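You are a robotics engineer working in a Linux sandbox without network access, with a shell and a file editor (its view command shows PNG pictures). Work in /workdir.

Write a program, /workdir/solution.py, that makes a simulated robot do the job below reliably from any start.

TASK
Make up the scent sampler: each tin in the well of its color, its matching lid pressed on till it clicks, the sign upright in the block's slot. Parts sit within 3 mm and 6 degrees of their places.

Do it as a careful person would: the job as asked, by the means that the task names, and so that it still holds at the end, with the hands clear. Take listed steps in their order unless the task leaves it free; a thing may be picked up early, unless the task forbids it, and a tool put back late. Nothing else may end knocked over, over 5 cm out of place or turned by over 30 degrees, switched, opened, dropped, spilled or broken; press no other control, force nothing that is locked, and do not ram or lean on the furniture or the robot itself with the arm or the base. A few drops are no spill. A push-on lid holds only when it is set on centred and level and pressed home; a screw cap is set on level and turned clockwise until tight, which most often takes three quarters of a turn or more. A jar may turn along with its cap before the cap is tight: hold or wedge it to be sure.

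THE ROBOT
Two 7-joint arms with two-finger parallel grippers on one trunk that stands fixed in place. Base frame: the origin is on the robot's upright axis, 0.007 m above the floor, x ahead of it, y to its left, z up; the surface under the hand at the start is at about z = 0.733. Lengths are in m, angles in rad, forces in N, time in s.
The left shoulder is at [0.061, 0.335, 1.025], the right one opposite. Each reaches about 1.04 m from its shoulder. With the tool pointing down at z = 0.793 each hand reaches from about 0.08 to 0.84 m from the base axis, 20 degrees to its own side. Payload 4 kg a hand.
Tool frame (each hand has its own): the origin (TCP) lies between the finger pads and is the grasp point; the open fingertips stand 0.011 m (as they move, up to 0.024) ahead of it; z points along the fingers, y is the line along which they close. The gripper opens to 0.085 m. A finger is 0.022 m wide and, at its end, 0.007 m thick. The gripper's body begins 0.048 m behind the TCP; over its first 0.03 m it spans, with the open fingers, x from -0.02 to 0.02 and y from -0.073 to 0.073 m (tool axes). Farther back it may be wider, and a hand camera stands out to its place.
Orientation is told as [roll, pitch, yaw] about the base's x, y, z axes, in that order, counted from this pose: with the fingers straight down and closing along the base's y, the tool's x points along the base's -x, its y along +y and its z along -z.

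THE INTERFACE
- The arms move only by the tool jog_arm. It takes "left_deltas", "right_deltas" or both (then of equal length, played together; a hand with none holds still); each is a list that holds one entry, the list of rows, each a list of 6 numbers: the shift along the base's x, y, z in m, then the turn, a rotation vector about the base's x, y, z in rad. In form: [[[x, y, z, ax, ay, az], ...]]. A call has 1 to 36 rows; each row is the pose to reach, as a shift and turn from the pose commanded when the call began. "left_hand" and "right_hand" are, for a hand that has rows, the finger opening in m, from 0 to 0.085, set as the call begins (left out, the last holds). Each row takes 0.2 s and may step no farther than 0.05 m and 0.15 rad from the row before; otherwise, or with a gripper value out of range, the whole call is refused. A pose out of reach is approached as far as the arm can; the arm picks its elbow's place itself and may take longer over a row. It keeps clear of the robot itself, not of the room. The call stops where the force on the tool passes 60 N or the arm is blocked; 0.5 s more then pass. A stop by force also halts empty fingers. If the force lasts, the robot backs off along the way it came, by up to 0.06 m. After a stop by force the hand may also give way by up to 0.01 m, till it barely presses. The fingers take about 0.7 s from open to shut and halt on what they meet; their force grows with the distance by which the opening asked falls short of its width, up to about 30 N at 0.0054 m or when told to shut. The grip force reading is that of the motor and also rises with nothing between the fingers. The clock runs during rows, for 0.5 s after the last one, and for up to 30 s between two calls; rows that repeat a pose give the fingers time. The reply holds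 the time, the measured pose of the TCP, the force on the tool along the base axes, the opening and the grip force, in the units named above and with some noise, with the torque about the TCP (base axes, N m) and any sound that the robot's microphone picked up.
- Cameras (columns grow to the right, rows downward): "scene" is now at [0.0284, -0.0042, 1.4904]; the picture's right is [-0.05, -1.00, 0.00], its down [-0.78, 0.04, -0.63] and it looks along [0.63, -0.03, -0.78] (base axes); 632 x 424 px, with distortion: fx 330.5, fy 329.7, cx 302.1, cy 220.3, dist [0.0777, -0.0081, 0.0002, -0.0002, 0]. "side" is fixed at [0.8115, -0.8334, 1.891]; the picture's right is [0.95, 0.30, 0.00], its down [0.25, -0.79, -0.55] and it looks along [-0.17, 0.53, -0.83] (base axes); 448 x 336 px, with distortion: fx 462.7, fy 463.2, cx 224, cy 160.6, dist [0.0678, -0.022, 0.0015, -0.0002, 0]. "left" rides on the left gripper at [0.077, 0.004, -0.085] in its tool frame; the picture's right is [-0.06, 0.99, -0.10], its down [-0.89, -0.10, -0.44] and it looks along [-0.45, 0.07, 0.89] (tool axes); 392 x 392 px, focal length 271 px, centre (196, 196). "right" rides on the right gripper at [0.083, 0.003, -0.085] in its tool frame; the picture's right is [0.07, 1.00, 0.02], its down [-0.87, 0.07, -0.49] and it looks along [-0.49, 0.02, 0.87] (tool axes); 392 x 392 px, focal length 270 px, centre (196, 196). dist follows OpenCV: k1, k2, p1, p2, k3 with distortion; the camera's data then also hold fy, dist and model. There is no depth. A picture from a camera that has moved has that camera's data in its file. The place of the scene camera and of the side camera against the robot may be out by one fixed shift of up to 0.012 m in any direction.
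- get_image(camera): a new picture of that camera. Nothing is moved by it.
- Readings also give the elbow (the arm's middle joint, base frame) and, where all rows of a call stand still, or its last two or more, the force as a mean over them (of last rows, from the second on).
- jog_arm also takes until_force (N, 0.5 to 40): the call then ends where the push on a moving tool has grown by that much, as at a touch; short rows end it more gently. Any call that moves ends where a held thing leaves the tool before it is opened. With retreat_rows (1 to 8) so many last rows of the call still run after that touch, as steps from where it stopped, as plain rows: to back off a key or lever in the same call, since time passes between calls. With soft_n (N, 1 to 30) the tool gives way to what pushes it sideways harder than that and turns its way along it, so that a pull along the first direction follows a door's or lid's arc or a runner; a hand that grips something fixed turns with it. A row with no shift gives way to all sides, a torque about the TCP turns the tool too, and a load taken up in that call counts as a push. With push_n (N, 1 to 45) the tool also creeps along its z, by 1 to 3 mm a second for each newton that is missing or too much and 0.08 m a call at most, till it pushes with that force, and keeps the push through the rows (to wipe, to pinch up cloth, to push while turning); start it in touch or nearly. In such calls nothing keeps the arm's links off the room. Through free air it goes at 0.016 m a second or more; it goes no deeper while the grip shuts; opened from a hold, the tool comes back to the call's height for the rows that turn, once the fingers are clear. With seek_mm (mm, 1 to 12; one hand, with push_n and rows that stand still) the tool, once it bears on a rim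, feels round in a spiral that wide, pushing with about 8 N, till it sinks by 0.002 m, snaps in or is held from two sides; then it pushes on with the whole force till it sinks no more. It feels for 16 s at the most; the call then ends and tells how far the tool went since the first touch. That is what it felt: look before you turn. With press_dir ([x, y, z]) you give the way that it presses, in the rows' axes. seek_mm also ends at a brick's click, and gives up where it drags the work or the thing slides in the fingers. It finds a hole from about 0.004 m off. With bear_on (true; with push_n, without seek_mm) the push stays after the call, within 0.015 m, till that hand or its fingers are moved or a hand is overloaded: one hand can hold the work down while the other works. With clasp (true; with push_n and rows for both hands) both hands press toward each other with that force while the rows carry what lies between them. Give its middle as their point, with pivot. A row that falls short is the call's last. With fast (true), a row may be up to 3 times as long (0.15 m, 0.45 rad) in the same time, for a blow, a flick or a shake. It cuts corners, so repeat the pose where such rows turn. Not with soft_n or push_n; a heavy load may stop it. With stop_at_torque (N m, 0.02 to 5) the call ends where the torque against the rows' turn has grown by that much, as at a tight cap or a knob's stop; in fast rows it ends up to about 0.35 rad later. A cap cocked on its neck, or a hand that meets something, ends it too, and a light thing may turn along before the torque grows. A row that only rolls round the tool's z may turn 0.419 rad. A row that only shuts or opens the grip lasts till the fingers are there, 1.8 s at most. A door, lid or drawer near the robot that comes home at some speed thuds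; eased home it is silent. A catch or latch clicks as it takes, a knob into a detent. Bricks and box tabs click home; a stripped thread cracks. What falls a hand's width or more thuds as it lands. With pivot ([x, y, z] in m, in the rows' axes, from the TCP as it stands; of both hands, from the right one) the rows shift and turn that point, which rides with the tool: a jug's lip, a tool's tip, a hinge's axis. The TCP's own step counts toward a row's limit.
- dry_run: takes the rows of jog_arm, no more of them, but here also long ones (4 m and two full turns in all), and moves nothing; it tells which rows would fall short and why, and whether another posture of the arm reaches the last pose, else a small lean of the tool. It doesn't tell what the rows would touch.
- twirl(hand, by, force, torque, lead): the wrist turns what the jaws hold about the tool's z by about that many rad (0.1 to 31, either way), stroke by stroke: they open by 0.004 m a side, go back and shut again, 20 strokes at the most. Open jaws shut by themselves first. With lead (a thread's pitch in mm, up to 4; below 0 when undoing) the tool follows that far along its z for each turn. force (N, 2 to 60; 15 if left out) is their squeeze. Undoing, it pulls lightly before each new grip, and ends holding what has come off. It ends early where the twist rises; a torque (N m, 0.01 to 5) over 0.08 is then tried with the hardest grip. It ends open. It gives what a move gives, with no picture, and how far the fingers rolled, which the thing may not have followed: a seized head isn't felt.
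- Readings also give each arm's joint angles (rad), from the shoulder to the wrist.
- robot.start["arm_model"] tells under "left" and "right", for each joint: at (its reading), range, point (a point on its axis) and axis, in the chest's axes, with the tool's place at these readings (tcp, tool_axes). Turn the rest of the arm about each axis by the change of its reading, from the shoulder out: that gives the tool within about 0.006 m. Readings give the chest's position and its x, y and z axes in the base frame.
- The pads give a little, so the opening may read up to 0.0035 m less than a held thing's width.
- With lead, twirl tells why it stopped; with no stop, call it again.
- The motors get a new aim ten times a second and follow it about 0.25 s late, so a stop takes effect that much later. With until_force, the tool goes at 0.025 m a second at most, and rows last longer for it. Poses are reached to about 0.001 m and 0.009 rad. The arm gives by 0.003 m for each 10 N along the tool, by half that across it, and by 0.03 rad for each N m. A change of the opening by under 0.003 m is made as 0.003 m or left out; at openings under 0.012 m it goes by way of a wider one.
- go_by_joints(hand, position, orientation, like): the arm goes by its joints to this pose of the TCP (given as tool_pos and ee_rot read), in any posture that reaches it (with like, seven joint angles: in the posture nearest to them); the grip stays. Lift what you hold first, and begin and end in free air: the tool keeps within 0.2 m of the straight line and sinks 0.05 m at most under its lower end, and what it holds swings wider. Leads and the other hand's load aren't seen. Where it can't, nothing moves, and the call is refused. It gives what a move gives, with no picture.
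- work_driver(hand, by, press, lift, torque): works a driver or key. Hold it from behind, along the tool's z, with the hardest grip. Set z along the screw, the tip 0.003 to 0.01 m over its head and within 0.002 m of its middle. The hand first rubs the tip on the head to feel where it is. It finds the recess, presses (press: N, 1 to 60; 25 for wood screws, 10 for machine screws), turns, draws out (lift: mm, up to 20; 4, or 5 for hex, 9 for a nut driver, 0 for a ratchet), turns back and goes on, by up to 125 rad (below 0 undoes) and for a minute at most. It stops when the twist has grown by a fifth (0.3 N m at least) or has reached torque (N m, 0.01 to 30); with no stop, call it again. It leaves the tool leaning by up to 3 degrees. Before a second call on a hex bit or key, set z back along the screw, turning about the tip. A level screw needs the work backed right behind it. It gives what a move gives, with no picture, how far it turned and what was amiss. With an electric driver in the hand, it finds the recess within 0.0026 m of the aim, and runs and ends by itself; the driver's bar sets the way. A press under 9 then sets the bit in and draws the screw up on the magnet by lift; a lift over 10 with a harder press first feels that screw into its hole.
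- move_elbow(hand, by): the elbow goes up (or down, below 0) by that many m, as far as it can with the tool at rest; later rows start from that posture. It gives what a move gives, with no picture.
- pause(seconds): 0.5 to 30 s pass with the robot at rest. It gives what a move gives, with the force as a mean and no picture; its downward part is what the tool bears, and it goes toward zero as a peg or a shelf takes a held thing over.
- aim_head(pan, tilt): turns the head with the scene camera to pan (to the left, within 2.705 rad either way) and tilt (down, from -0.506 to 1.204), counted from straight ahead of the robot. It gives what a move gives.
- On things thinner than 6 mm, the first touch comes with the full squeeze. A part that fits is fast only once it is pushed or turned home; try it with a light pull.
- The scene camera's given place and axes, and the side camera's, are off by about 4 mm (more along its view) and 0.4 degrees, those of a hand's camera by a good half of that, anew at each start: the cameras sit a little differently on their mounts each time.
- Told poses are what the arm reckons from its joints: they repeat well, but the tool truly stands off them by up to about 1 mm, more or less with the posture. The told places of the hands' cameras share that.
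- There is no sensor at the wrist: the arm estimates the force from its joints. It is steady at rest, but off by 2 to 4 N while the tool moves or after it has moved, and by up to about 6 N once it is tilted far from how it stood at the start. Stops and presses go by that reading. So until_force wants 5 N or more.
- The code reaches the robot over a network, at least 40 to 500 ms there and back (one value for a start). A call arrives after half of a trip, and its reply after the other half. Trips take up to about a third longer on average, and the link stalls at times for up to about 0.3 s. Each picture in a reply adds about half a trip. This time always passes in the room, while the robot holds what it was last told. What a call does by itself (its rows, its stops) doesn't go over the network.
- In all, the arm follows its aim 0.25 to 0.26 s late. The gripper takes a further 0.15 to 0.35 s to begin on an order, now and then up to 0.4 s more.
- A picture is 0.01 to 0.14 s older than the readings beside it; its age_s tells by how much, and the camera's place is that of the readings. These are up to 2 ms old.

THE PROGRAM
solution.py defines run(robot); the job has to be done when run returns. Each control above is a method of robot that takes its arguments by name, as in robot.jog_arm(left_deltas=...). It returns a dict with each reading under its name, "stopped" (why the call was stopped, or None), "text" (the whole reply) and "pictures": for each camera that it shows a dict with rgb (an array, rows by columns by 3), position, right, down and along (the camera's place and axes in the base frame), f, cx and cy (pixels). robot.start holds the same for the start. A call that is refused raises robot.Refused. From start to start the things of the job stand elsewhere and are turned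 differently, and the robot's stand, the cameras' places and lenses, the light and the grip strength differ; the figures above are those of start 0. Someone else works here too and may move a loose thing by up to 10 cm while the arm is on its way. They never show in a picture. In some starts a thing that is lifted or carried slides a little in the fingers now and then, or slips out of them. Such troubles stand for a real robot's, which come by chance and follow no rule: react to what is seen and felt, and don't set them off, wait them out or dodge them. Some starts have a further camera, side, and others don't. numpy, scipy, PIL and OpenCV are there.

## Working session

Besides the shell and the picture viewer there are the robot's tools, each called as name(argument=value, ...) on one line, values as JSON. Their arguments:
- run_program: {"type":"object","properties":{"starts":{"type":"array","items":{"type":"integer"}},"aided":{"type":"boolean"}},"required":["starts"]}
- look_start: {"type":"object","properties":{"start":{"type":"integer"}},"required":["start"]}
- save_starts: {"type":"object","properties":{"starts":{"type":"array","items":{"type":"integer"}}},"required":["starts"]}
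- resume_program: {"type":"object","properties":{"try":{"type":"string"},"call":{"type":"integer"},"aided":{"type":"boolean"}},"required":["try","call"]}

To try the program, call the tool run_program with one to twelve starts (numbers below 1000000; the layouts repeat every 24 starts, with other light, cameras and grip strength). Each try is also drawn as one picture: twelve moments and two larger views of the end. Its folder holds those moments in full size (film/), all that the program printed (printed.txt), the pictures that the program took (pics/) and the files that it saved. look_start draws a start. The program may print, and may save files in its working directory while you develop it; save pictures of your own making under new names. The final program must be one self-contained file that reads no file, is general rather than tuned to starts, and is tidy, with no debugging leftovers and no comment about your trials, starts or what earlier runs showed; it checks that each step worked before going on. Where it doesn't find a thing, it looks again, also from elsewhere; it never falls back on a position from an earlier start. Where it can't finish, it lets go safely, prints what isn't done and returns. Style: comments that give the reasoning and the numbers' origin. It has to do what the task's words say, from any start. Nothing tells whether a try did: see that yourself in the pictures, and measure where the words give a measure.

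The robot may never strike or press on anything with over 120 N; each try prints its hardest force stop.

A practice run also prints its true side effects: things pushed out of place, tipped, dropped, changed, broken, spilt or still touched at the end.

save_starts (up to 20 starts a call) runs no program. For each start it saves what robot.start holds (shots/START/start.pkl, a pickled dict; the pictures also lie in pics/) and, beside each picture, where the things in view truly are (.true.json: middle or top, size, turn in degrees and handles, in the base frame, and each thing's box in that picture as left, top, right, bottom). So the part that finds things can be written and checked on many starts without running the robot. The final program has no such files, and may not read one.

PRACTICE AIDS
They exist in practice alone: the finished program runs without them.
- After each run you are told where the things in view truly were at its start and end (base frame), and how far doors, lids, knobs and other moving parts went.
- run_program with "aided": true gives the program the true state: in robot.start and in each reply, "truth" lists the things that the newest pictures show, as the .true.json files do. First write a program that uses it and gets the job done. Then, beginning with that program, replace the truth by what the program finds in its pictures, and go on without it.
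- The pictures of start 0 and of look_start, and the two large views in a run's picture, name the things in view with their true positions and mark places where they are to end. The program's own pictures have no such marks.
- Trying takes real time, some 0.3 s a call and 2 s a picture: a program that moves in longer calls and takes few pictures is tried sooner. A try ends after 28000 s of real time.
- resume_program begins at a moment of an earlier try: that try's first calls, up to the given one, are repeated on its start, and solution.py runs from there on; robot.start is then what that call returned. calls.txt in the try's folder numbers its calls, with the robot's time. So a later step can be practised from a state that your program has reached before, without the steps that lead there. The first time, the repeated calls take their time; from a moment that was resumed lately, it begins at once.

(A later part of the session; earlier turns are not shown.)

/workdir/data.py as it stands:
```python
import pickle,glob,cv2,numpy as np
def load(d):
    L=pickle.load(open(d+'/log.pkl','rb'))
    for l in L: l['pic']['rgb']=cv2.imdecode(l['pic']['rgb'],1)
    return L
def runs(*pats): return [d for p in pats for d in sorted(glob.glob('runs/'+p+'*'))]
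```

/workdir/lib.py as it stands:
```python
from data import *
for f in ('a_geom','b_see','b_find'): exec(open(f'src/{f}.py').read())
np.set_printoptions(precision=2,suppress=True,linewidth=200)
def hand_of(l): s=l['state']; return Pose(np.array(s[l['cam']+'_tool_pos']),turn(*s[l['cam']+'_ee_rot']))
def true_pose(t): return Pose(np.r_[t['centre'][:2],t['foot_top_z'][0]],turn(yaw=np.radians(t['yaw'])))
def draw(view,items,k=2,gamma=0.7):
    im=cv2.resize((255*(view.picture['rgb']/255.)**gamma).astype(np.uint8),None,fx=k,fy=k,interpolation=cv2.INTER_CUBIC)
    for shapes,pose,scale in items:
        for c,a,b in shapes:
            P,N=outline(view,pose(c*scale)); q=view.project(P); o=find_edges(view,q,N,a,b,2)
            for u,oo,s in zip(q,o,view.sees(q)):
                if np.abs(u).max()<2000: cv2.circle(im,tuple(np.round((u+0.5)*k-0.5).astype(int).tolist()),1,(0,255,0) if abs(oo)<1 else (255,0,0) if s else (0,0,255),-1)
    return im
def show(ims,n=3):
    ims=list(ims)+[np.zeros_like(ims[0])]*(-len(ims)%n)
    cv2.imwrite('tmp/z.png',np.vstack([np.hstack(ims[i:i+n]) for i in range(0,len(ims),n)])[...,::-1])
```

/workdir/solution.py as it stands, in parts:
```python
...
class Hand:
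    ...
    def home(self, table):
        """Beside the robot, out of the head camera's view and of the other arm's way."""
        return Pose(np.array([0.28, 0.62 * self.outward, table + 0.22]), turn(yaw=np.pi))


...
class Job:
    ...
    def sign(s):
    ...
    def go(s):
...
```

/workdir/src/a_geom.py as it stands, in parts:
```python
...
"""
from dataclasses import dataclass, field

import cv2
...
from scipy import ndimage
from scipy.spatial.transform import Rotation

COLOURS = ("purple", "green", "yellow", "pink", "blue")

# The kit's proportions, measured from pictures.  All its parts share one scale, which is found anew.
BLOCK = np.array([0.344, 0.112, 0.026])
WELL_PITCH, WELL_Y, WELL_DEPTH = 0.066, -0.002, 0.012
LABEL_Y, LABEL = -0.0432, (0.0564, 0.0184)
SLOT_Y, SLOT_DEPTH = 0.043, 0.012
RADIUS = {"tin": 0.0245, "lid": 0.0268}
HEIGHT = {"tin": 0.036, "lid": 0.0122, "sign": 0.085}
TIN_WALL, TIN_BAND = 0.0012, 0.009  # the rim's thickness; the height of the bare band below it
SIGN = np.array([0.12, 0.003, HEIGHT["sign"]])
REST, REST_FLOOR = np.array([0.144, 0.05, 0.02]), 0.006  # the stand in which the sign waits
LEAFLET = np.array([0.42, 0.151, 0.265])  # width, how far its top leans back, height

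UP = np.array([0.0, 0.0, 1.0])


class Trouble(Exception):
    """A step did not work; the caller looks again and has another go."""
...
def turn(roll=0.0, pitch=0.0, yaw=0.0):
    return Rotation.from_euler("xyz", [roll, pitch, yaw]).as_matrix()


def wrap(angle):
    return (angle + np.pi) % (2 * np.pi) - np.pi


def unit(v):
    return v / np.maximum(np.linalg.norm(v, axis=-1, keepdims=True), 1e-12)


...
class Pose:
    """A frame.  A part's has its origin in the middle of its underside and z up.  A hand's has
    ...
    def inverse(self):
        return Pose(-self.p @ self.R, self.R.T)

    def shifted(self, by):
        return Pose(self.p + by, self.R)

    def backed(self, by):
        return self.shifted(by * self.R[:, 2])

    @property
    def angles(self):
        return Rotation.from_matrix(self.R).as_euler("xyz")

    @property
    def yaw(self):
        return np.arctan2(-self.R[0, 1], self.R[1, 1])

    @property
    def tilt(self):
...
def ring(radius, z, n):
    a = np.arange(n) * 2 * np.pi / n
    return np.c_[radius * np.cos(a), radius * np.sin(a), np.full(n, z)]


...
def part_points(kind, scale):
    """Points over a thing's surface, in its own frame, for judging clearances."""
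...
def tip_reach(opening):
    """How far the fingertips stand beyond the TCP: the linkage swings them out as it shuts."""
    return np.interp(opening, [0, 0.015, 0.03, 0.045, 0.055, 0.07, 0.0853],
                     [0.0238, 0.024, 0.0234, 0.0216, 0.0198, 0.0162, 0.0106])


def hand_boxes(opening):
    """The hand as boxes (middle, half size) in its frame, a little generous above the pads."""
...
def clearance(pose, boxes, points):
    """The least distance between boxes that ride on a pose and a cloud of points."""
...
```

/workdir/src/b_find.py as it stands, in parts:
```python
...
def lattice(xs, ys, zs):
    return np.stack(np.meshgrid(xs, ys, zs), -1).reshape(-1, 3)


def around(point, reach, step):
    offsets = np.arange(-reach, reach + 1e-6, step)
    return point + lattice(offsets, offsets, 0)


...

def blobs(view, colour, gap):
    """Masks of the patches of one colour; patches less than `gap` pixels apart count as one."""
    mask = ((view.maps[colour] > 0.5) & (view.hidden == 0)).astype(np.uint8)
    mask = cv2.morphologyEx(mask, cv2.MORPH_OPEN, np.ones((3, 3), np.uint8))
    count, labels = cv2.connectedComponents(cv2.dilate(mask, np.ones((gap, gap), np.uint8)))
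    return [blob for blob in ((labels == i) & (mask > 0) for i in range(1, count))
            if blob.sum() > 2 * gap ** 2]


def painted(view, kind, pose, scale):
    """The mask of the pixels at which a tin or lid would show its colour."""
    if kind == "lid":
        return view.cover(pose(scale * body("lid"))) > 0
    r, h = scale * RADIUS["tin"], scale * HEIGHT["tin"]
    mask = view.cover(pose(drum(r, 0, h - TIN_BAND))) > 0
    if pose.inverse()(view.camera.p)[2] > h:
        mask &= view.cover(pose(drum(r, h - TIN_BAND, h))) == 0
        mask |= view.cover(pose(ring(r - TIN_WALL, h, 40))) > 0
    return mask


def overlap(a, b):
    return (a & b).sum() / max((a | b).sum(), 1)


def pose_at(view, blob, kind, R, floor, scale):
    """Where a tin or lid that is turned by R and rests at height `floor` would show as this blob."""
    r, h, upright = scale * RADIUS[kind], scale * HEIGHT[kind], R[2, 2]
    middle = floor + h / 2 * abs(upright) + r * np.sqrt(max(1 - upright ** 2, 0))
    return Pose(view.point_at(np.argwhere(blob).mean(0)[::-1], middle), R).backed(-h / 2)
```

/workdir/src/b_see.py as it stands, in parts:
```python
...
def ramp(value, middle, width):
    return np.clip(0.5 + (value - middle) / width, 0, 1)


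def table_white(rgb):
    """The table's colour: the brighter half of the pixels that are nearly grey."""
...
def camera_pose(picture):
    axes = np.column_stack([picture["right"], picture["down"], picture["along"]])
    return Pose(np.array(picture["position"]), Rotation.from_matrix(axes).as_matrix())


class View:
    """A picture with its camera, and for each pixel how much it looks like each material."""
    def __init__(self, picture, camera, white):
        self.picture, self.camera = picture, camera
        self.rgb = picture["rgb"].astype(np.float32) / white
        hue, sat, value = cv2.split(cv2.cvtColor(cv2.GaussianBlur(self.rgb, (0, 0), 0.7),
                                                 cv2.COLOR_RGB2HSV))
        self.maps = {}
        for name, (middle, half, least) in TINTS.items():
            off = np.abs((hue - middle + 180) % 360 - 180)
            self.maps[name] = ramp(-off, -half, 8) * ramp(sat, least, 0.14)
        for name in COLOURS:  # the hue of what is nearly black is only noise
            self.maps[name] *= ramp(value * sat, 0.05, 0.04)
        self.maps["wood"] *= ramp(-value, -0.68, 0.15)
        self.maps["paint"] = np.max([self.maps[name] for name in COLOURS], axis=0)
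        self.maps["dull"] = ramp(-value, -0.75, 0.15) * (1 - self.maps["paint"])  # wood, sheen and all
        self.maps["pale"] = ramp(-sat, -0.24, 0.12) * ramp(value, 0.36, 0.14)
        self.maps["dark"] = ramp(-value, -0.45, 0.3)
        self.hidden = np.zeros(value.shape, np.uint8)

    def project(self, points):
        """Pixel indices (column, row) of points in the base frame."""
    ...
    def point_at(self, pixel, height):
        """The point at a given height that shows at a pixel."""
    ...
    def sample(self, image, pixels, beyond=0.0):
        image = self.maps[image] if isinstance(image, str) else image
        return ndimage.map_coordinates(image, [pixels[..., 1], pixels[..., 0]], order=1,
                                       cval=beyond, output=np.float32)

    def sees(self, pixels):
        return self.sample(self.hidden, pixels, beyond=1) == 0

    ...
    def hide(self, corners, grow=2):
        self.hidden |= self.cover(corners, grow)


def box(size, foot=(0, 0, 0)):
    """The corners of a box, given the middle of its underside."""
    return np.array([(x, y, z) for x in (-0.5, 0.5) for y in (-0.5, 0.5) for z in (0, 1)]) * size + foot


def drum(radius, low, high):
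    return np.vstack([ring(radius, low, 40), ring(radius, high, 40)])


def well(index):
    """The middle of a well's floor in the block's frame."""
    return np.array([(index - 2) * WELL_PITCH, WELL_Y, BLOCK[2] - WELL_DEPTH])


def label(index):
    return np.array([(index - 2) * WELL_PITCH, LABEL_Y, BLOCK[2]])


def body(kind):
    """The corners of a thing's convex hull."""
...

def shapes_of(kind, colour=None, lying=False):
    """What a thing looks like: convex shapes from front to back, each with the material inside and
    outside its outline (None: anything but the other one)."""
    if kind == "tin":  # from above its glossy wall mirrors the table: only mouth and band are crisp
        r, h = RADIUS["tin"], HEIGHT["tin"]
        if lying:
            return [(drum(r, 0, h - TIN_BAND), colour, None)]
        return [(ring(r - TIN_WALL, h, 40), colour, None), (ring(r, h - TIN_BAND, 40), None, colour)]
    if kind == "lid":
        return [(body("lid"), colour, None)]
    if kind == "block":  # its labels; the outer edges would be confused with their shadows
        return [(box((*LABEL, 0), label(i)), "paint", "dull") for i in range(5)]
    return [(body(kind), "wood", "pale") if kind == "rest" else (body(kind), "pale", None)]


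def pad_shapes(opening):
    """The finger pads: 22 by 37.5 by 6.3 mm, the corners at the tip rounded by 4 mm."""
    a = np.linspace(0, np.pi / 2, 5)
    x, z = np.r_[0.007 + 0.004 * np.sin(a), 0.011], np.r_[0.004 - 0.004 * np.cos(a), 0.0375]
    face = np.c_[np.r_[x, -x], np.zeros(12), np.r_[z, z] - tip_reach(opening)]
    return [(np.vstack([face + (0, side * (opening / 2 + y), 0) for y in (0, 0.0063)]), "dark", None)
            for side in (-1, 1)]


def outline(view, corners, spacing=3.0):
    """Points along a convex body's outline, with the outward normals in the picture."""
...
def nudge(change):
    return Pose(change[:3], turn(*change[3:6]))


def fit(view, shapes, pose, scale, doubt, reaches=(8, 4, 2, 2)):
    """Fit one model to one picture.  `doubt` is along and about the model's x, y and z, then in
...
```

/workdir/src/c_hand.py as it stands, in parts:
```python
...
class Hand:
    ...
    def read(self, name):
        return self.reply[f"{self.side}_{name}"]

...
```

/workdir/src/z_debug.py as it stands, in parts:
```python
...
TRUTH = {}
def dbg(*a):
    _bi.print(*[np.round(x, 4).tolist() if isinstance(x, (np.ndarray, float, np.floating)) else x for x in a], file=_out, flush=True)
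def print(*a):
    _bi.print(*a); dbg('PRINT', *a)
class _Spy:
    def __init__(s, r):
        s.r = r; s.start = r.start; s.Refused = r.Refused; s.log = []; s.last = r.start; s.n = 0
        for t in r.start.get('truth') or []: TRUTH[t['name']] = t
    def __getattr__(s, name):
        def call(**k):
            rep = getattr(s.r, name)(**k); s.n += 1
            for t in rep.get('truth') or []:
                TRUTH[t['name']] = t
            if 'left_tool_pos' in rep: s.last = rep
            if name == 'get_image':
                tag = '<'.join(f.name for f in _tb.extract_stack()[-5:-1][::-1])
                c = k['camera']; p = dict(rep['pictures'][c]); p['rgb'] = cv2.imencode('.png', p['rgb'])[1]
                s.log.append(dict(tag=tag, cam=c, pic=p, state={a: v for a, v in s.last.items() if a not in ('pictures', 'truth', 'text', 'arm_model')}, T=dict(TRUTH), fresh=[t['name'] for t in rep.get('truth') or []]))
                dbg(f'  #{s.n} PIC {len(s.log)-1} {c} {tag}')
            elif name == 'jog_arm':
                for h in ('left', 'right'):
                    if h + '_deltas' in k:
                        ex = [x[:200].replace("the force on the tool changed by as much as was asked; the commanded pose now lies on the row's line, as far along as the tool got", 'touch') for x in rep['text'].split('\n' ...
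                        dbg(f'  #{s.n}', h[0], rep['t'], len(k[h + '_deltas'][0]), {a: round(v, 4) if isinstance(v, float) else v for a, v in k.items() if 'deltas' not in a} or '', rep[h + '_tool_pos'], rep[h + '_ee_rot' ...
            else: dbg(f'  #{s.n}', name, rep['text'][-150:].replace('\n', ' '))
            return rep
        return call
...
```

View /workdir/tmp/z.png

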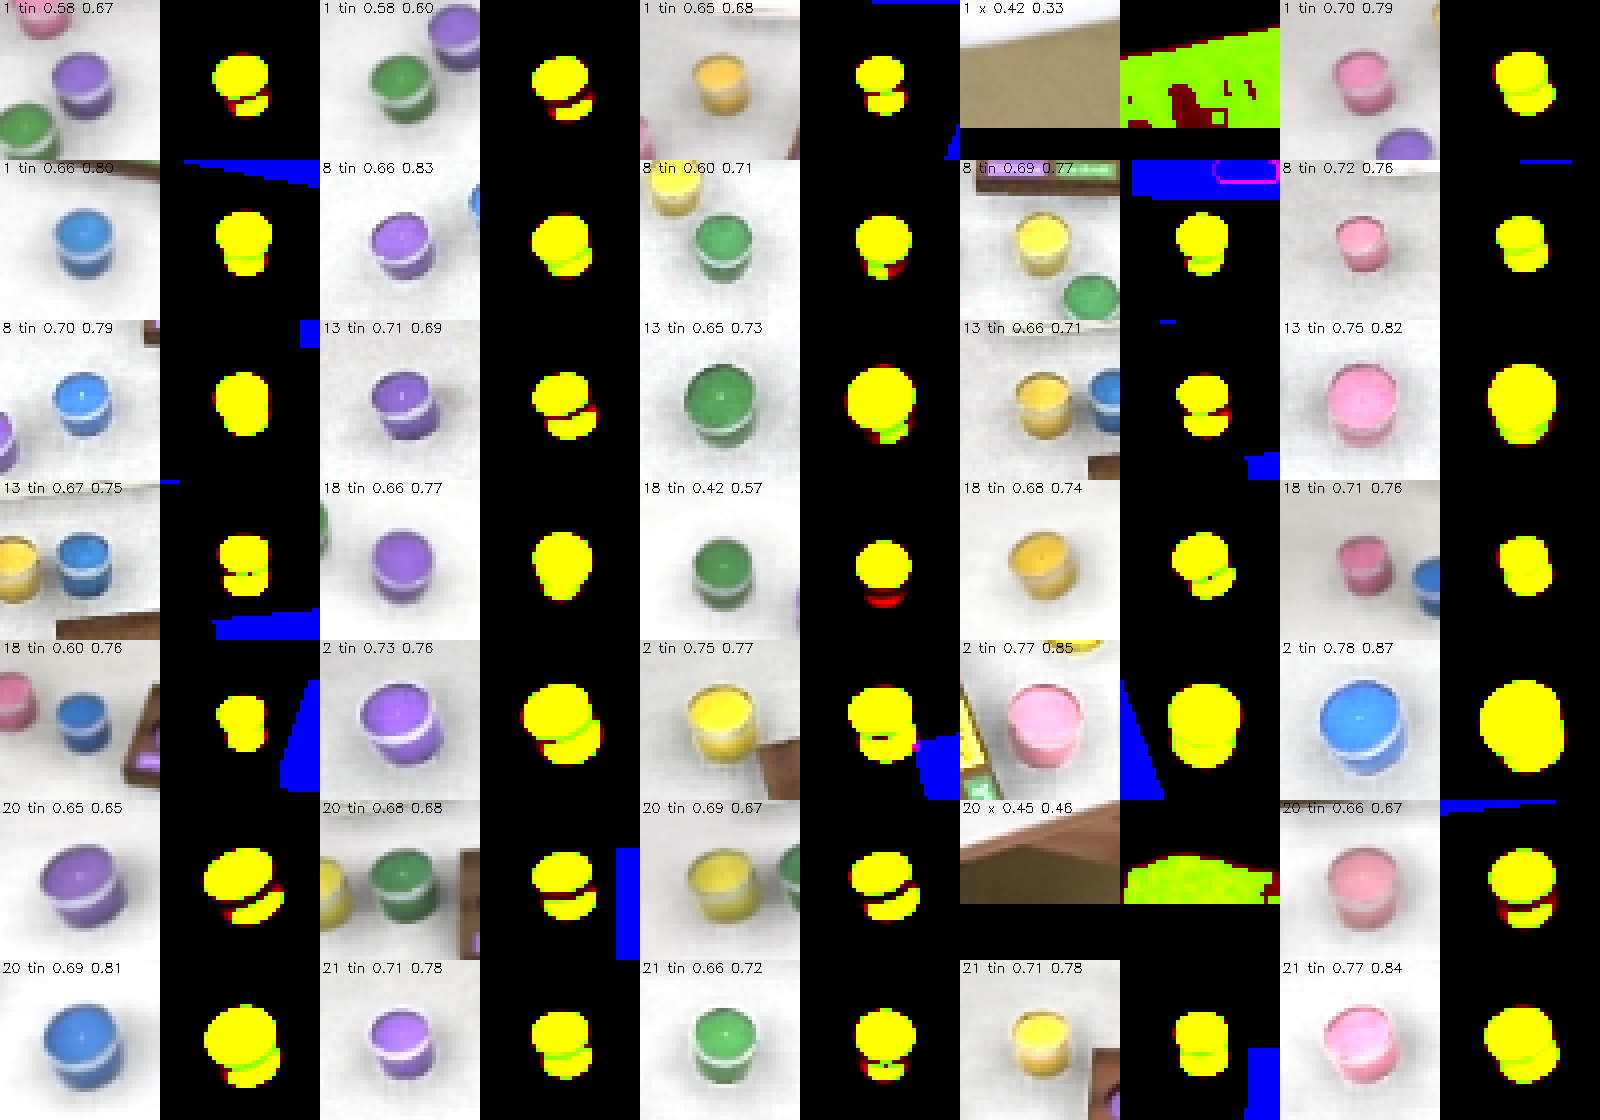

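```bash
cd /workdir; python3 - <<'E'
s=open('src/b_find.py').read()
s=s[:s.index('def blobs')]
s+='''def blobs(view, colour, gap):
    """Masks of the patches of one colour, each filled out to its convex hull.  Patches less than
    `gap` pixels apart, like a tin's mouth and wall, count as one; thin fringes don't count."""
    mask = ((view.maps[colour] > 0.4) & (view.hidden == 0)).astype(np.uint8)
    mask = cv2.morphologyEx(mask, cv2.MORPH_OPEN, cv2.getStructuringElement(cv2.MORPH_CROSS, (3, 3)))
    kernel = np.ones((gap, gap), np.uint8)
    labels = cv2.connectedComponents(cv2.dilate(mask, kernel))[1] * mask
    hulls = [cv2.convexHull(np.argwhere(labels == i)[:, ::-1])
             for i in np.unique(labels[cv2.erode(mask, kernel) > 0])]
    return [cv2.fillConvexPoly(np.zeros_like(mask), hull, 1) > 0 for hull in hulls]


def overlap(view, blob, corners):
    """How much of a blob and a body's picture is common to both."""
    cover, seen = view.cover(corners) > 0, view.hidden == 0
    return (blob & cover & seen).sum() / ((blob | cover) & seen).sum()


def middle_height(kind, R):
    """How high the middle of a tin or lid is when it rests, turned by R, on a level floor."""
    return HEIGHT[kind] / 2 * abs(R[2, 2]) + RADIUS[kind] * np.hypot(R[0, 2], R[1, 2])


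def pose_at(view, blob, kind, R, floor, scale):
    """Where a tin or lid that rests at height `floor` would show as this blob."""
    middle = view.point_at(np.argwhere(blob).mean(0)[::-1], floor + scale * middle_height(kind, R))
    return Pose(middle, R).backed(-scale * HEIGHT[kind] / 2)


def spot_parts(view, colour, kinds, table, scale):
    """Rough poses of a colour's loose parts in the head camera's picture.  They are the blobs that
    have the right size and table all round; of two, the lid is the one without a pale band."""
    found = []
    for blob in blobs(view, colour, 5):
        poses = {kind: pose_at(view, blob, kind, np.eye(3), table, scale) for kind in RADIUS}
        fits = {kind: overlap(view, blob, poses[kind](scale * body(kind))) for kind in RADIUS}
        rim = view.project(poses["lid"](ring(0.06, 0, 24)))
        on_table = np.where(view.sample(view.hidden, rim) > 0, 1, view.sample("pale", rim)).mean()
        saturation = view.saturation[ndimage.binary_erosion(blob, iterations=2)]
        evenness = np.percentile(saturation, 10) / np.percentile(saturation, 80)
        if np.linalg.norm(poses["lid"].p[:2]) < 1.15 and min(max(fits.values()), on_table) > 0.4:
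            found.append((max(fits.values()) * on_table, fits["lid"] * evenness, poses))
    found = sorted(found, key=lambda f: -f[0])[:len(kinds)]
    found.sort(key=lambda f: f[1])
    return {kind: f[2][kind] for kind, f in zip(kinds, found)}, found
'''
open('src/b_find.py','w').write(s)
s=open('src/b_see.py').read()
s=s.replace("        self.maps = {}\n","        self.saturation, self.maps = sat, {}\n")
open('src/b_see.py','w').write(s)
E
cat > t_blob.py <<'E'
from lib import *
A=[]
for d in runs('006','007','008'):
    L=load(d); l=L[0]; T=l['T']; s=s0=T['sampler block']['size'][0]/0.344; v=View(l['pic'],camera_pose(l['pic']),table_white(l['pic']['rgb'])); B0=true_pose(T['sampler block'])
    B,_,sh=fit(v,shapes_of('block'),B0,s0,[.01,.01,0,0,0,0,0],(4,3,2)); v.camera=v.camera.shifted(B0.p-B.p); z=B0.p[2]
    t=L[-1]['T']['leaflet']; P=true_pose(t)@Pose(np.array([0,-t['size'][1]/2,0]))
    v.hide(P(body('leaflet')*s*[1,.93,.93]+LEAFLET*[0,.07,.07]),0); v.hide(B0(body('block')*s),0); v.hide(true_pose(T['sampler sign']).shifted(-UP*.006)(body('rest')*s),0)
    for c in COLOURS:
        r,f=spot_parts(v,c,('tin','lid'),z,s); r3,f3=spot_parts(v,c,('tin','lid','lid'),z,s)
        if len(f3)!=2: print(d,c,[(round(x[0],2),x[2]['lid'].p) for x in f3])
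        tp,lp=[true_pose(T[f'{c} tin {n}']).p for n in('candle','lid')]
        A.append([f[0][0],f[1][0],f[0][1],f[1][1],f[1][1]-f[0][1],np.linalg.norm(r['tin'].p-tp)*1e3,np.linalg.norm(r['lid'].p-lp)*1e3])
print(np.percentile(A,[0,5,50,95,100],axis=0))
E
python3 t_blob.py
```

```text
runs/007_start20 yellow [(np.float64(0.73), array([0.75, 0.05, 0.74])), (np.float64(0.38), array([ 0.35, -0.87,  0.74])), (np.float64(0.87), array([ 0.47, -0.2 ,  0.74]))]
runs/007_start7 yellow [(np.float64(0.18), array([ 0.02, -0.81,  0.74])), (np.float64(0.81), array([0.64, 0.17, 0.74])), (np.float64(0.91), array([ 0.77, -0.35,  0.74]))]
runs/008_start10 yellow [(np.float64(0.35), array([0.16, 0.47, 0.75])), (np.float64(0.86), array([0.46, 0.2 , 0.75])), (np.float64(0.92), array([0.52, 0.08, 0.75]))]
runs/008_start15 yellow [(np.float64(0.26), array([-0.02, -0.61,  0.75])), (np.float64(0.87), array([ 0.49, -0.1 ,  0.75])), (np.float64(0.96), array([ 0.76, -0.48,  0.75]))]
runs/008_start5 yellow [(np.float64(0.73), array([0.52, 0.2 , 0.74])), (np.float64(0.37), array([0.18, 0.44, 0.74])), (np.float64(0.96), array([ 0.42, -0.04,  0.74]))]
[[0.63 0.69 0.25 0.69 0.23 0.17 0.14]
 [0.73 0.81 0.27 0.73 0.31 1.15 0.67]
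 [0.82 0.93 0.4  0.83 0.43 3.09 2.36]
 [0.89 0.97 0.51 0.88 0.54 4.97 5.67]
 [0.91 0.99 0.57 0.9  0.59 6.78 6.56]]
```

```bash
cd /workdir; cp -r src tmp/src_aided; python3 - <<'E'
s=open('src/a_geom.py').read()
s=s.replace('from dataclasses import dataclass, field\n','from collections import Counter, namedtuple\nfrom dataclasses import dataclass, field\nfrom itertools import product\n')
s=s.replace('''UP = np.array([0.0, 0.0, 1.0])
''','''TABLE = 0.74  # a first guess at its height, good to a centimetre; a fingertip then feels for it
UP = np.array([0.0, 0.0, 1.0])


class Thing(namedtuple("Thing", "kind colour", defaults=[""])):
    def __str__(self):
        return f"the {self.colour} {self.kind}".replace("  ", " ")


THE_BLOCK, THE_SIGN, THE_REST, THE_LEAFLET = map(Thing, ("block", "sign", "rest", "leaflet"))
''')
s=s.replace('''WELL_PITCH, WELL_Y, WELL_DEPTH = 0.066, -0.002, 0.012''','''WELL_PITCH, WELL_Y, SLOT_Y = 0.066, -0.002, 0.043''').replace('SLOT_Y, SLOT_DEPTH = 0.043, 0.012\n','')
s=s.replace('''TIN_WALL, TIN_BAND''','''SINK = {"tin": 0.012, "lid": 0.0103, "sign": 0.012}  # how far each goes into or over its seat
TIN_WALL, TIN_BAND''')
s=s.replace('''        return Rotation.from_matrix(self.R).as_euler("xyz")
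''','''        R = self.R
        return np.arctan2([R[2, 1], -R[2, 0], R[1, 0]], [R[2, 2], np.hypot(*R[2, 1:]), R[0, 0]])
''')
s+='''

def lowest(pose, boxes):
    return (pose(boxes[0])[:, 2] - boxes[1] @ np.abs(pose.R[2])).min()
'''
open('src/a_geom.py','w').write(s)

s=open('src/b_see.py').read()
s=s.replace('BLOCK[2] - WELL_DEPTH','BLOCK[2] - SINK["tin"]')
a=s.index('def shapes_of'); b=s.index('def pad_shapes')
s=s[:a]+'''# What a thing looks like is a list of convex shapes, from front to back, each with the material
# inside and outside its outline (None: anything but the other one).
SHAPES = {"rest": [(body("rest"), "wood", "pale")], "sign": [(body("sign"), "pale", "dull")],
          "leaflet": [(body("leaflet"), "pale", None)]}


def block_shapes(colours):
    """Only its labels: the outer edges would be confused with their shadows."""
    return [(box((*LABEL, 0), label(i)), colour, "dull") for i, colour in enumerate(colours)]


def part_shapes(part):
    if part.kind == "tin":  # from above its glossy wall mirrors the table: mouth and band are crisp
        r, h = RADIUS["tin"], HEIGHT["tin"]
        return [(ring(r - TIN_WALL, h, 40), part.colour, None),
                (ring(r, h - TIN_BAND, 40), None, part.colour)]
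    return SHAPES.get(part.kind) or [(body("lid"), part.colour, None)]


'''+s[b:]
open('src/b_see.py','w').write(s)

s=open('src/b_find.py').read()
a=s.index('        if np.linalg.norm(poses["lid"].p[:2])')
s=s[:a]+'''        if np.linalg.norm(poses["lid"].p[:2]) < 1.15 and max(fits.values()) * on_table > 0.42:
            found.append((max(fits.values()) * on_table, fits["lid"] * evenness, poses))
    found = sorted(sorted(found, key=lambda f: -f[0])[:len(kinds)], key=lambda f: f[1])
    if len(found) == 1 and found[0][1] > 0.63:  # tins come to about 0.4, lids to about 0.8
        kinds = kinds[-1:]
    return {Thing(kind, colour): f[2][kind] for kind, f in zip(kinds, found)}


def fit_standing(view, part, pose, scale, level):
    """Fit a tin or lid that is the right way up: level at a known height, or else anyhow."""
    doubt = (0.01, 0.01, 0, 0, 0, 0, 0) if level else (0.01, 0.01, 0.01, 0.1, 0.1, 0, 0)
    pose, _, share = fit(view, part_shapes(part), pose, scale, doubt, (16, 8, 4, 2))
    return share, pose


def fit_lying(view, tin, pose, scale):
    """Fit a tin on its side.  Its open end is where the bare rim makes an edge beyond the paint."""
    r, h = RADIUS["tin"], HEIGHT["tin"]
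    looks_in = unit(pose.inverse()(view.camera.p) - UP * h)[2] > 0.3
    shapes = part_shapes(tin) * int(looks_in) + [(drum(r, 0, h - TIN_BAND), tin.colour, None)]
    pose, _, share = fit(view, shapes, pose, scale, (0, 0.01, 0.01, 0.3, 0, 0, 0), (12, 6, 4, 2))
    points, _ = outline(view, pose(scale * body("tin")))
    rim = view.project(points[pose.inverse()(points)[:, 2] > 0.95 * h * scale])
    contrast = ndimage.gaussian_gradient_magnitude(view.rgb.mean(2), 1.5)
    return share * ramp(view.sample(contrast, rim).mean(), 0, 0.04), pose


def locate_part(view, part, floors, scale):
    """The pose of a tin or lid in a hand's picture, or None.  Standing on the table is tried first,
    then whatever else a fall may have led to."""
    patches, fits = blobs(view, part.colour, 13), []

    def guesses(R, floors):
        for blob, floor in product(patches, floors):
            pose = pose_at(view, blob, part.kind, R, floor, scale)
            if overlap(view, blob, pose(scale * body(part.kind))) > 0.45:
                yield blob, pose

    def note(blob, share, pose, handicap):
        if share > 0.55:
            fits.append((share + overlap(view, blob, pose(scale * body(part.kind))) - handicap, pose))

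    for blob, pose in guesses(np.eye(3), floors[:1]):
        note(blob, *fit_standing(view, part, pose, scale, level=True), 0)
    if not any(score > 1.55 for score, _ in fits):
        for blob, pose in guesses(np.eye(3), floors):
            share, pose = fit_standing(view, part, pose, scale, level=False)
            if pose(scale * body(part.kind))[:, 2].min() > floors[0] - 0.004:
                note(blob, share, pose, 0.15)
        for yaw in np.radians(np.arange(0, 360, 30)) if part.kind == "tin" else ():
            for blob, pose in guesses(turn(0, np.pi / 2, yaw), floors[:1]):
                note(blob, *fit_lying(view, part, pose, scale), 0.1)
    return max(fits, key=lambda f: f[0])[1] if fits else None
'''
open('src/b_find.py','w').write(s)
E
cat > src/c_hand.py <<'E'


# ------------------------------------------------------------------------------------- hands

class Hand:
    """One arm with its camera.  It keeps the commanded pose, since jog_arm counts from that."""

    def __init__(self, robot, side):
        self.robot, self.side, self.reply = robot, side, robot.start
        model = robot.start["arm_model"][side]
        joints = np.array(model["point"])
        self.shoulder = joints[1] + robot.start["chest position"]
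        self.upper, self.fore = np.linalg.norm(joints[[3, 5]] - joints[[1, 3]], axis=1)
        self.length = np.linalg.norm(model["tcp"] - joints[5])
        # From shoulder to wrist: the elbow near its stop, and still bent by 0.3 rad.
        self.spans = (0.28, self.upper + self.fore - 0.008)
        self.roll_sign = np.sign(model["axis"][6][2])
        self.bracket = self.pose.inverse() @ camera_pose(robot.start["pictures"][side])
        self.mount = self.white = None  # the camera's true place on the hand, and its colour cast
        self.clicked = False
        self.take_aim_from_readings(trust=50)

    def read(self, name):
        return self.reply[f"{self.side}_{name}"]

    @property
    def pose(self):
        return Pose(np.array(self.read("tool_pos")), turn(*self.read("ee_rot")))

    @property
    def width(self):
        return self.read("width")

    def take_aim_from_readings(self, trust):
        """`trust` is how many later readings this one is worth."""
        self.aim, self.trust = self.pose, trust
        guess = self.bearing(self.aim) + np.pi + self.roll_sign * self.read("joint angles")[6]
        self.yaw = guess + wrap(self.aim.angles[2] - guess)

    def wrist(self, pose):
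        return pose.backed(self.length).p - self.shoulder

    def bearing(self, pose):
        return np.arctan2(*self.wrist(pose)[1::-1])

    def unwrapped(self, pose):
        """The last joint has its two ends where the camera faces the shoulder, that is where the
        yaw equals the arm's bearing.  Counting the yaw from there keeps every turn off the ends."""
        bearing = self.bearing(pose)
        return bearing + (pose.angles[2] - bearing) % (2 * np.pi)

    def slack(self, pose):
        """How much reach is to spare at a pose, with the elbow up; below zero where the arm cannot
        take it.  Of the wrist's joints, 0.1 rad counts as 2 mm."""
        wrist = self.wrist(pose)
        span, out = np.linalg.norm(wrist), unit(wrist)
        cos = np.clip((span ** 2 + self.fore ** 2 - self.upper ** 2) / (2 * span * self.fore), -1, 1)
        elbow = (unit(UP - out * out[2]) * np.sqrt(1 - cos ** 2) - out * cos) @ pose.R
        bend = np.arccos(np.clip(elbow[2], -1, 1))  # straight it is singular; it stops at 2.04 rad
        roll = min(abs(np.arctan2(elbow[1], -elbow[0])), abs(wrap(pose.angles[2] - self.bearing(pose))))
        return min(self.spans[1] - span, span - self.spans[0],
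                   0.02 * min(roll - 0.55, bend - 0.25, 1.85 - bend))

    def within_reach(self, pose, tuck=0.0):
        """The pose, moved toward or from the shoulder as far as it must be and `tuck` farther in."""
        wrist = self.wrist(pose)
        near, far = np.sqrt(np.maximum(np.square(self.spans) - wrist[2] ** 2, 0))
        out = np.linalg.norm(wrist[:2])
        return pose.shifted(unit(wrist * (1, 1, 0)) * (max(min(out, far) - tuck, near) - out))

    def line(self, start, goal, step, yaws=None):
        """Poses along a straight move, within a row's limits of 0.05 m and 0.15 rad."""
        yaws = yaws or (self.unwrapped(start), self.unwrapped(goal))
        a, b = np.r_[start.p, start.angles[:2], yaws[0]], np.r_[goal.p, goal.angles[:2], yaws[1]]
        rows = max(np.linalg.norm((b - a)[:3]) / step, np.abs(b - a)[3:].sum() / 0.14, 1)
        return [nudge(q) for q in np.linspace(a, b, int(np.ceil(rows)) + 1)[1:]]

    def move(self, goal, step=0.045, opening=None, touch=None):
        """Go straight to a pose, by `step` a row.  With `touch` (N) it ends early at that force,
        and then returns True."""
        start, goal_yaw = self.aim, self.unwrapped(goal)
        if np.allclose(goal.R, start.R, atol=0.05):
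            goal_yaw = self.yaw + wrap(goal_yaw - self.yaw)
        poses = self.line(start, goal, step, (self.yaw, goal_yaw))
        options = {} if touch is None else {"until_force": touch}
        if opening is not None:
            options[self.side + "_hand"] = float(np.clip(opening, 0, 0.085))
        # A call has 36 rows at most, and a rotation vector has to stay under half a turn.
        per_call = 36 if abs(goal_yaw - self.yaw) < 2 else 21
        for first in range(0, len(poses), per_call):
            part = poses[first:first + per_call]
            rows = [np.r_[q.p - self.aim.p, Rotation.from_matrix(q.R @ self.aim.R.T).as_rotvec()]
                    for q in part]
            self.reply = self.robot.jog_arm(
                **{self.side + "_deltas": [np.array(rows).tolist()]}, **options)
            self.listen(self.reply)
            self.aim, self.yaw = part[-1], goal_yaw
            stopped = self.reply["stopped"] or ""
            if touch is not None and "as much as was asked" in stopped:
                # The robot leaves its aim on the line, as far along as the tool got.
                along = unit(goal.p - start.p)
                self.aim = Pose(start.p + along * ((self.pose.p - start.p) @ along), goal.R)
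                return True
            miss = self.aim.inverse() @ self.pose
            if stopped or "out of reach" in self.reply["text"] and np.linalg.norm(miss.p) > 0.003:
                self.take_aim_from_readings(trust=1)
                raise Trouble(f"the {self.side} arm {stopped or 'fell short'}")
            if touch is None and np.linalg.norm(miss.p) < 0.003:
                # Readings scatter round the commanded pose by a millimetre: their mean finds it.
                self.trust += 1
                self.aim = self.aim @ nudge(np.r_[miss.p, miss.angles] / self.trust)
        return False

    def grip(self, opening):
        self.move(self.aim, opening=opening)

    def push(self, by, force, step=0.0015):
        """Go down slowly till the hand bears on something with that force; False if it doesn't."""
        return self.move(self.aim.shifted(-UP * by), step, touch=force)

    def listen(self, reply):
        self.clicked |= any(line.startswith("heard") and ("snap" in line or "click" in line)
                            for line in reply["text"].split("\n"))

    def picture(self):
        reply = self.robot.get_image(camera=self.side)
        self.listen(reply)
        return reply["pictures"][self.side]

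    def look(self):
        """A new view, and the hand's pose for it: the arm may have settled since the last move."""
        picture = self.picture()
        pose = camera_pose(picture) @ self.bracket.inverse()
        return View(picture, pose @ self.mount, self.white), pose

    def hide_fingers(self, view, pose):
        for middle, half in zip(*hand_boxes(self.width)):
            if middle[1]:
                view.hide(pose(box(2 * half, middle - UP * half[2])))
        return view

    def calibrate(self):
        """The camera sits some millimetres off its told place.  The open pads, seen against the
        bare table, are where they are known to be, and so show where it truly is."""
        picture, width = self.picture(), self.width
        view = View(picture, self.bracket, white := table_white(picture["rgb"]))
        for side in (-1, 1):  # the linkage behind and above each pad is dark, too
            view.hide(box((0.024, 0.03, 0.05), (0, side * (width / 2 + 0.021), 0.003 - tip_reach(width))))
            view.hide(box((0.03, 0.04, 0.03), (0, side * (width / 2 + 0.015), 0.034 - tip_reach(width))))
        pads, _, share = fit(view, pad_shapes(width), Pose(np.zeros(3)), 1,
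                             (0.003, 0.003, 0.003, 0, 0, 0, 0), (16, 8, 4, 2))
        dbg("PADS", self.side, pads.p * 1e3, share)
        if share < 0.6:
            raise Trouble(f"the {self.side} camera doesn't show the fingers clearly")
        self.mount, self.white = pads.inverse() @ self.bracket, white
E
cat > src/d_bench.py <<'E'


# --------------------------------------------------------------------------- what is known

class Bench:
    """The table's height, the kit's scale, where each thing is and which parts are in place."""

    def __init__(self):
        self.table, self.scale, self.measured = TABLE, 1.0, False
        self.things, self.done = {}, set()
        self.wells = ["paint"] * 5  # their colours, once they are read
        self.overview, self.head_shift = None, np.zeros(3)

    def hull(self, thing):
        return self.things[thing](self.scale * body(thing.kind))

    def cloud(self, *but):
        return np.vstack([np.zeros((0, 3))] + [pose(part_points(thing.kind, self.scale))
                                               for thing, pose in self.things.items() if thing not in but])

    def thickness(self, part):
        return self.scale * (SIGN[1] if part == THE_SIGN else 2 * RADIUS[part.kind])

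    def opening(self, part):
        """Room for 7 mm on either side; for the sign, also for its leaning or the hand's."""
        return 0.06 if part == THE_SIGN else self.thickness(part) + 0.014

    def seat(self, part):
        """Where a part belongs."""
        if part == THE_SIGN:
            place = np.array([0, SLOT_Y, BLOCK[2] - SINK["sign"]])
        else:
            place = well(self.wells.index(part.colour))
            place += UP * (HEIGHT["tin"] - SINK["lid"]) * (part.kind == "lid")
        return self.things[THE_BLOCK] @ Pose(self.scale * place)

    def free_spot(self, near, *but):
        """A bare place on the table that both hands reach with ease."""
        spots = lattice(np.arange(0.36, 0.57, 0.02), np.arange(-0.2, 0.21, 0.02), self.table)
        room = np.minimum(cKDTree(self.cloud(*but)[:, :2]).query(spots[:, :2])[0], 0.09)
        bare = self.overview.sample("pale", self.overview.project(spots[:, None] + ring(0.05, 0, 12)))
        return spots[np.argmax(20 * room + bare.mean(1) - np.linalg.norm(spots - near, axis=1))]

    def search(self, view, thing, places):
        """Find a big thing among these places: its pose and the kit's scale, or None."""
        scales = (self.scale,) if self.measured or thing != THE_BLOCK else (0.94, 1, 1.06)
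        pose, scale, score = search(view, thing.kind, places, scales)
        dbg("SEARCH", thing.kind, pose.p, pose.yaw, score)
        return (pose, scale) if score > 0.78 else None

    def survey(self, picture):
        """Take in the head camera's picture; gives the things that it shows."""
        view = View(picture, camera_pose(picture).shifted(self.head_shift), table_white(picture["rgb"]))
        places = lattice(np.arange(0.25, 1.05, 0.012), np.arange(-0.7, 0.7, 0.012), self.table)
        self.overview, seen = view, {}
        if found := self.search(view, THE_BLOCK, places):
            doubt = (0.01, 0.01, 0, 0, 0, 0.03, 0 if self.measured else 0.03)
            seen[THE_BLOCK], self.scale, _ = fit(view, block_shapes(self.wells), *found, doubt, (4, 3, 2))
            view.hide(seen[THE_BLOCK](self.scale * body("block")), 0)
        if found := self.search(view, THE_LEAFLET, places):
            doubt = (0.02, 0.02, 0, 0, 0, 0.1, 0)
            seen[THE_LEAFLET] = fit(view, SHAPES["leaflet"], *found, doubt, (5, 3, 2))[0]
            view.hide(seen[THE_LEAFLET](self.scale * PRINT), 0)
        for part in self.done:
            view.hide(self.hull(part))
        if found := self.search(view, THE_REST, places):
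            seen[THE_REST], seen[THE_SIGN] = found[0], found[0].shifted(UP * REST_FLOOR * self.scale)
            for thing in (THE_REST, THE_SIGN):
                view.hide(seen[thing](self.scale * body(thing.kind)), 0)
        for colour in COLOURS:
            kinds = [kind for kind in RADIUS if Thing(kind, colour) not in self.done]
            seen.update(spot_parts(view, colour, kinds, self.table, self.scale))
        for thing, pose in seen.items():  # within a centimetre, a hand's camera knew better
            if thing not in self.things or np.linalg.norm(pose.p - self.things[thing].p) > 0.01:
                self.things[thing] = pose
        return seen

    def measure(self, view):
        """From a hand's picture of the whole block: the scale, the wells' colours, and by how much
        the head camera is out."""
        rough, rough_scale = self.things[THE_BLOCK], self.scale
        if not (found := self.search(view, THE_BLOCK, self.places_in(view))):
            raise Trouble("the block is not in sight")
        block, scale, share = fit(view, block_shapes(self.wells), *found,
                                  (0.005, 0.005, 0, 0, 0.005, 0.03, 0.03), (8, 6, 4, 2, 2))
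        floors = view.project(block(scale * np.array([well(i) + ring(0.01, 0, 8) for i in range(5)])))
        wells = [max(COLOURS, key=lambda colour: view.sample(colour, floor).mean()) for floor in floors]
        dbg("MEASURE", block.p, block.yaw, scale, share, wells, rough.p, rough_scale)
        if share < 0.7 or len(set(wells)) < 5:
            raise Trouble("the block's wells can't be made out")
        self.scale, self.wells, self.measured = scale, wells, True
        if np.linalg.norm((block.p - rough.p)[:2]) < 0.035:  # more than that, and it has been moved
            def corrected(point):
                return block.p + (point - rough.p) * scale / rough_scale
            self.head_shift = corrected(self.overview.camera.p) - self.overview.camera.p
            self.things = {}
            self.survey(self.overview.picture)
        self.things[THE_BLOCK] = Pose(block.p, turn(yaw=block.yaw))

    def places_in(self, view):
        middle = view.point_at(np.array(view.hidden.shape[::-1]) / 2, self.table)
        return around(middle, 0.2, 0.01)

    def fit_block(self, view):
        """Measure the block anew, near where it was.  What is in place moves with it."""
        for part in self.done:
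            view.hide(self.hull(part), 3)
        old = self.things[THE_BLOCK]
        block, _, share = fit(view, block_shapes(self.wells), Pose(np.r_[old.p[:2], self.table], old.R),
                              self.scale, (0.003, 0.003, 0.001, 0, 0, 0.01, 0), (10, 5, 3, 2))
        dbg("BLOCK", (block.p - old.p) * 1e3, (block.yaw - old.yaw) * 1e3, share)
        if share > 0.45:
            self.things[THE_BLOCK] = block
            self.things.update({part: self.seat(part) for part in self.done})
        return share > 0.45

    def locate(self, view, thing):
        """Look for a thing anywhere in a hand's picture; True if it is there."""
        if THE_LEAFLET in self.things:
            view.hide(self.things[THE_LEAFLET](self.scale * PRINT))
        if thing == THE_BLOCK:
            if found := self.search(view, thing, self.places_in(view)):
                self.things[thing] = found[0]
            return bool(found)
        if thing == THE_SIGN:  # pale on pale it is hard to see, but its dark rest is not
            view.hide(self.hull(THE_BLOCK))
            if found := self.search(view, THE_REST, self.places_in(view)):
                rest, _, share = fit(view, SHAPES["rest"], *found, (0.01, 0.01, 0, 0, 0, 0.1, 0), (14, 7, 4, 2))
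                dbg("REST", rest.p, rest.yaw, share)
                self.things.update({THE_REST: rest, thing: rest.shifted(UP * REST_FLOOR * self.scale)})
            return bool(found)
        for other, pose in self.things.items():  # its neighbours, for the fingers to pass them
            if (other.kind in RADIUS and other != thing and other not in self.done
                    and view.sees(view.project(self.hull(other))).mean() > 0.6):
                share, pose = fit_standing(view, other, pose, self.scale, level=True)
                if share > 0.75:
                    self.things[other] = pose
        self.hide_look_alikes(view, thing)
        pose = locate_part(view, thing, self.table + self.scale * np.array([0, BLOCK[2], 0.05]), self.scale)
        if pose:
            self.things[thing] = pose
        return bool(pose)

    def hide_look_alikes(self, view, part):
        """Mask what else has a part's colour: its label, its well and its mate.  Where the part
        was left on them, they stay in sight."""
        index, block = self.wells.index(part.colour), self.things[THE_BLOCK]
        view.hide(block(self.scale * box((*LABEL, 0), label(index))), 4)
        mate = Thing("lid" if part.kind == "tin" else "tin", part.colour)
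        hulls = [block(self.scale * (well(index) + ring(RADIUS["tin"], 0, 24)))]
        for hull in hulls + ([self.hull(mate)] if mate in self.things else []):
            if part not in self.things or np.linalg.norm((self.things[part].p - hull.mean(0))[:2]) > 0.03:
                view.hide(hull, 4)

    def offset_from_seat(self, view, part):
        """Where a part shows in its seat's frame, or None where it doesn't show there."""
        seat = self.seat(part)
        doubt = (0.003, 0, 0, 0.03, 0, 0, 0) if part == THE_SIGN else (0.002, 0.002, 0.002, 0, 0, 0, 0)
        pose, _, share = fit(view, part_shapes(part), seat, self.scale, doubt)
        offset = seat.inverse() @ pose
        dbg("SITS", str(part), offset.p * 1e3, np.degrees(offset.tilt), share)
        return offset if share > 0.5 else None
E
cat > src/e_plan.py <<'E'


# ---------------------------------------------------------------------------------- planning

@dataclass
class Plan:
    part: Thing
    hand: Hand
    hold: Pose  # of the hand, in the part's frame
    source: Pose  # of the part, as it is taken
    target: Pose  # and as it is set down
    final: bool  # whether that is its seat, or only a better place to take it from


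def holds(kind, scale):
    """Ways to hold a part: the hand's pose in its frame, pitched about the line of the jaws."""
    if kind == "sign":  # by its top 30 mm, which keeps the fingers above the lids
        return [Pose(np.array([along, 0, SIGN[2] * scale - 0.014]), turn(0, pitch)).backed(0.008)
                for pitch in np.radians([0, 10, -10, 20, 30]) for along in (0, 0.02, -0.02)]
    found = []
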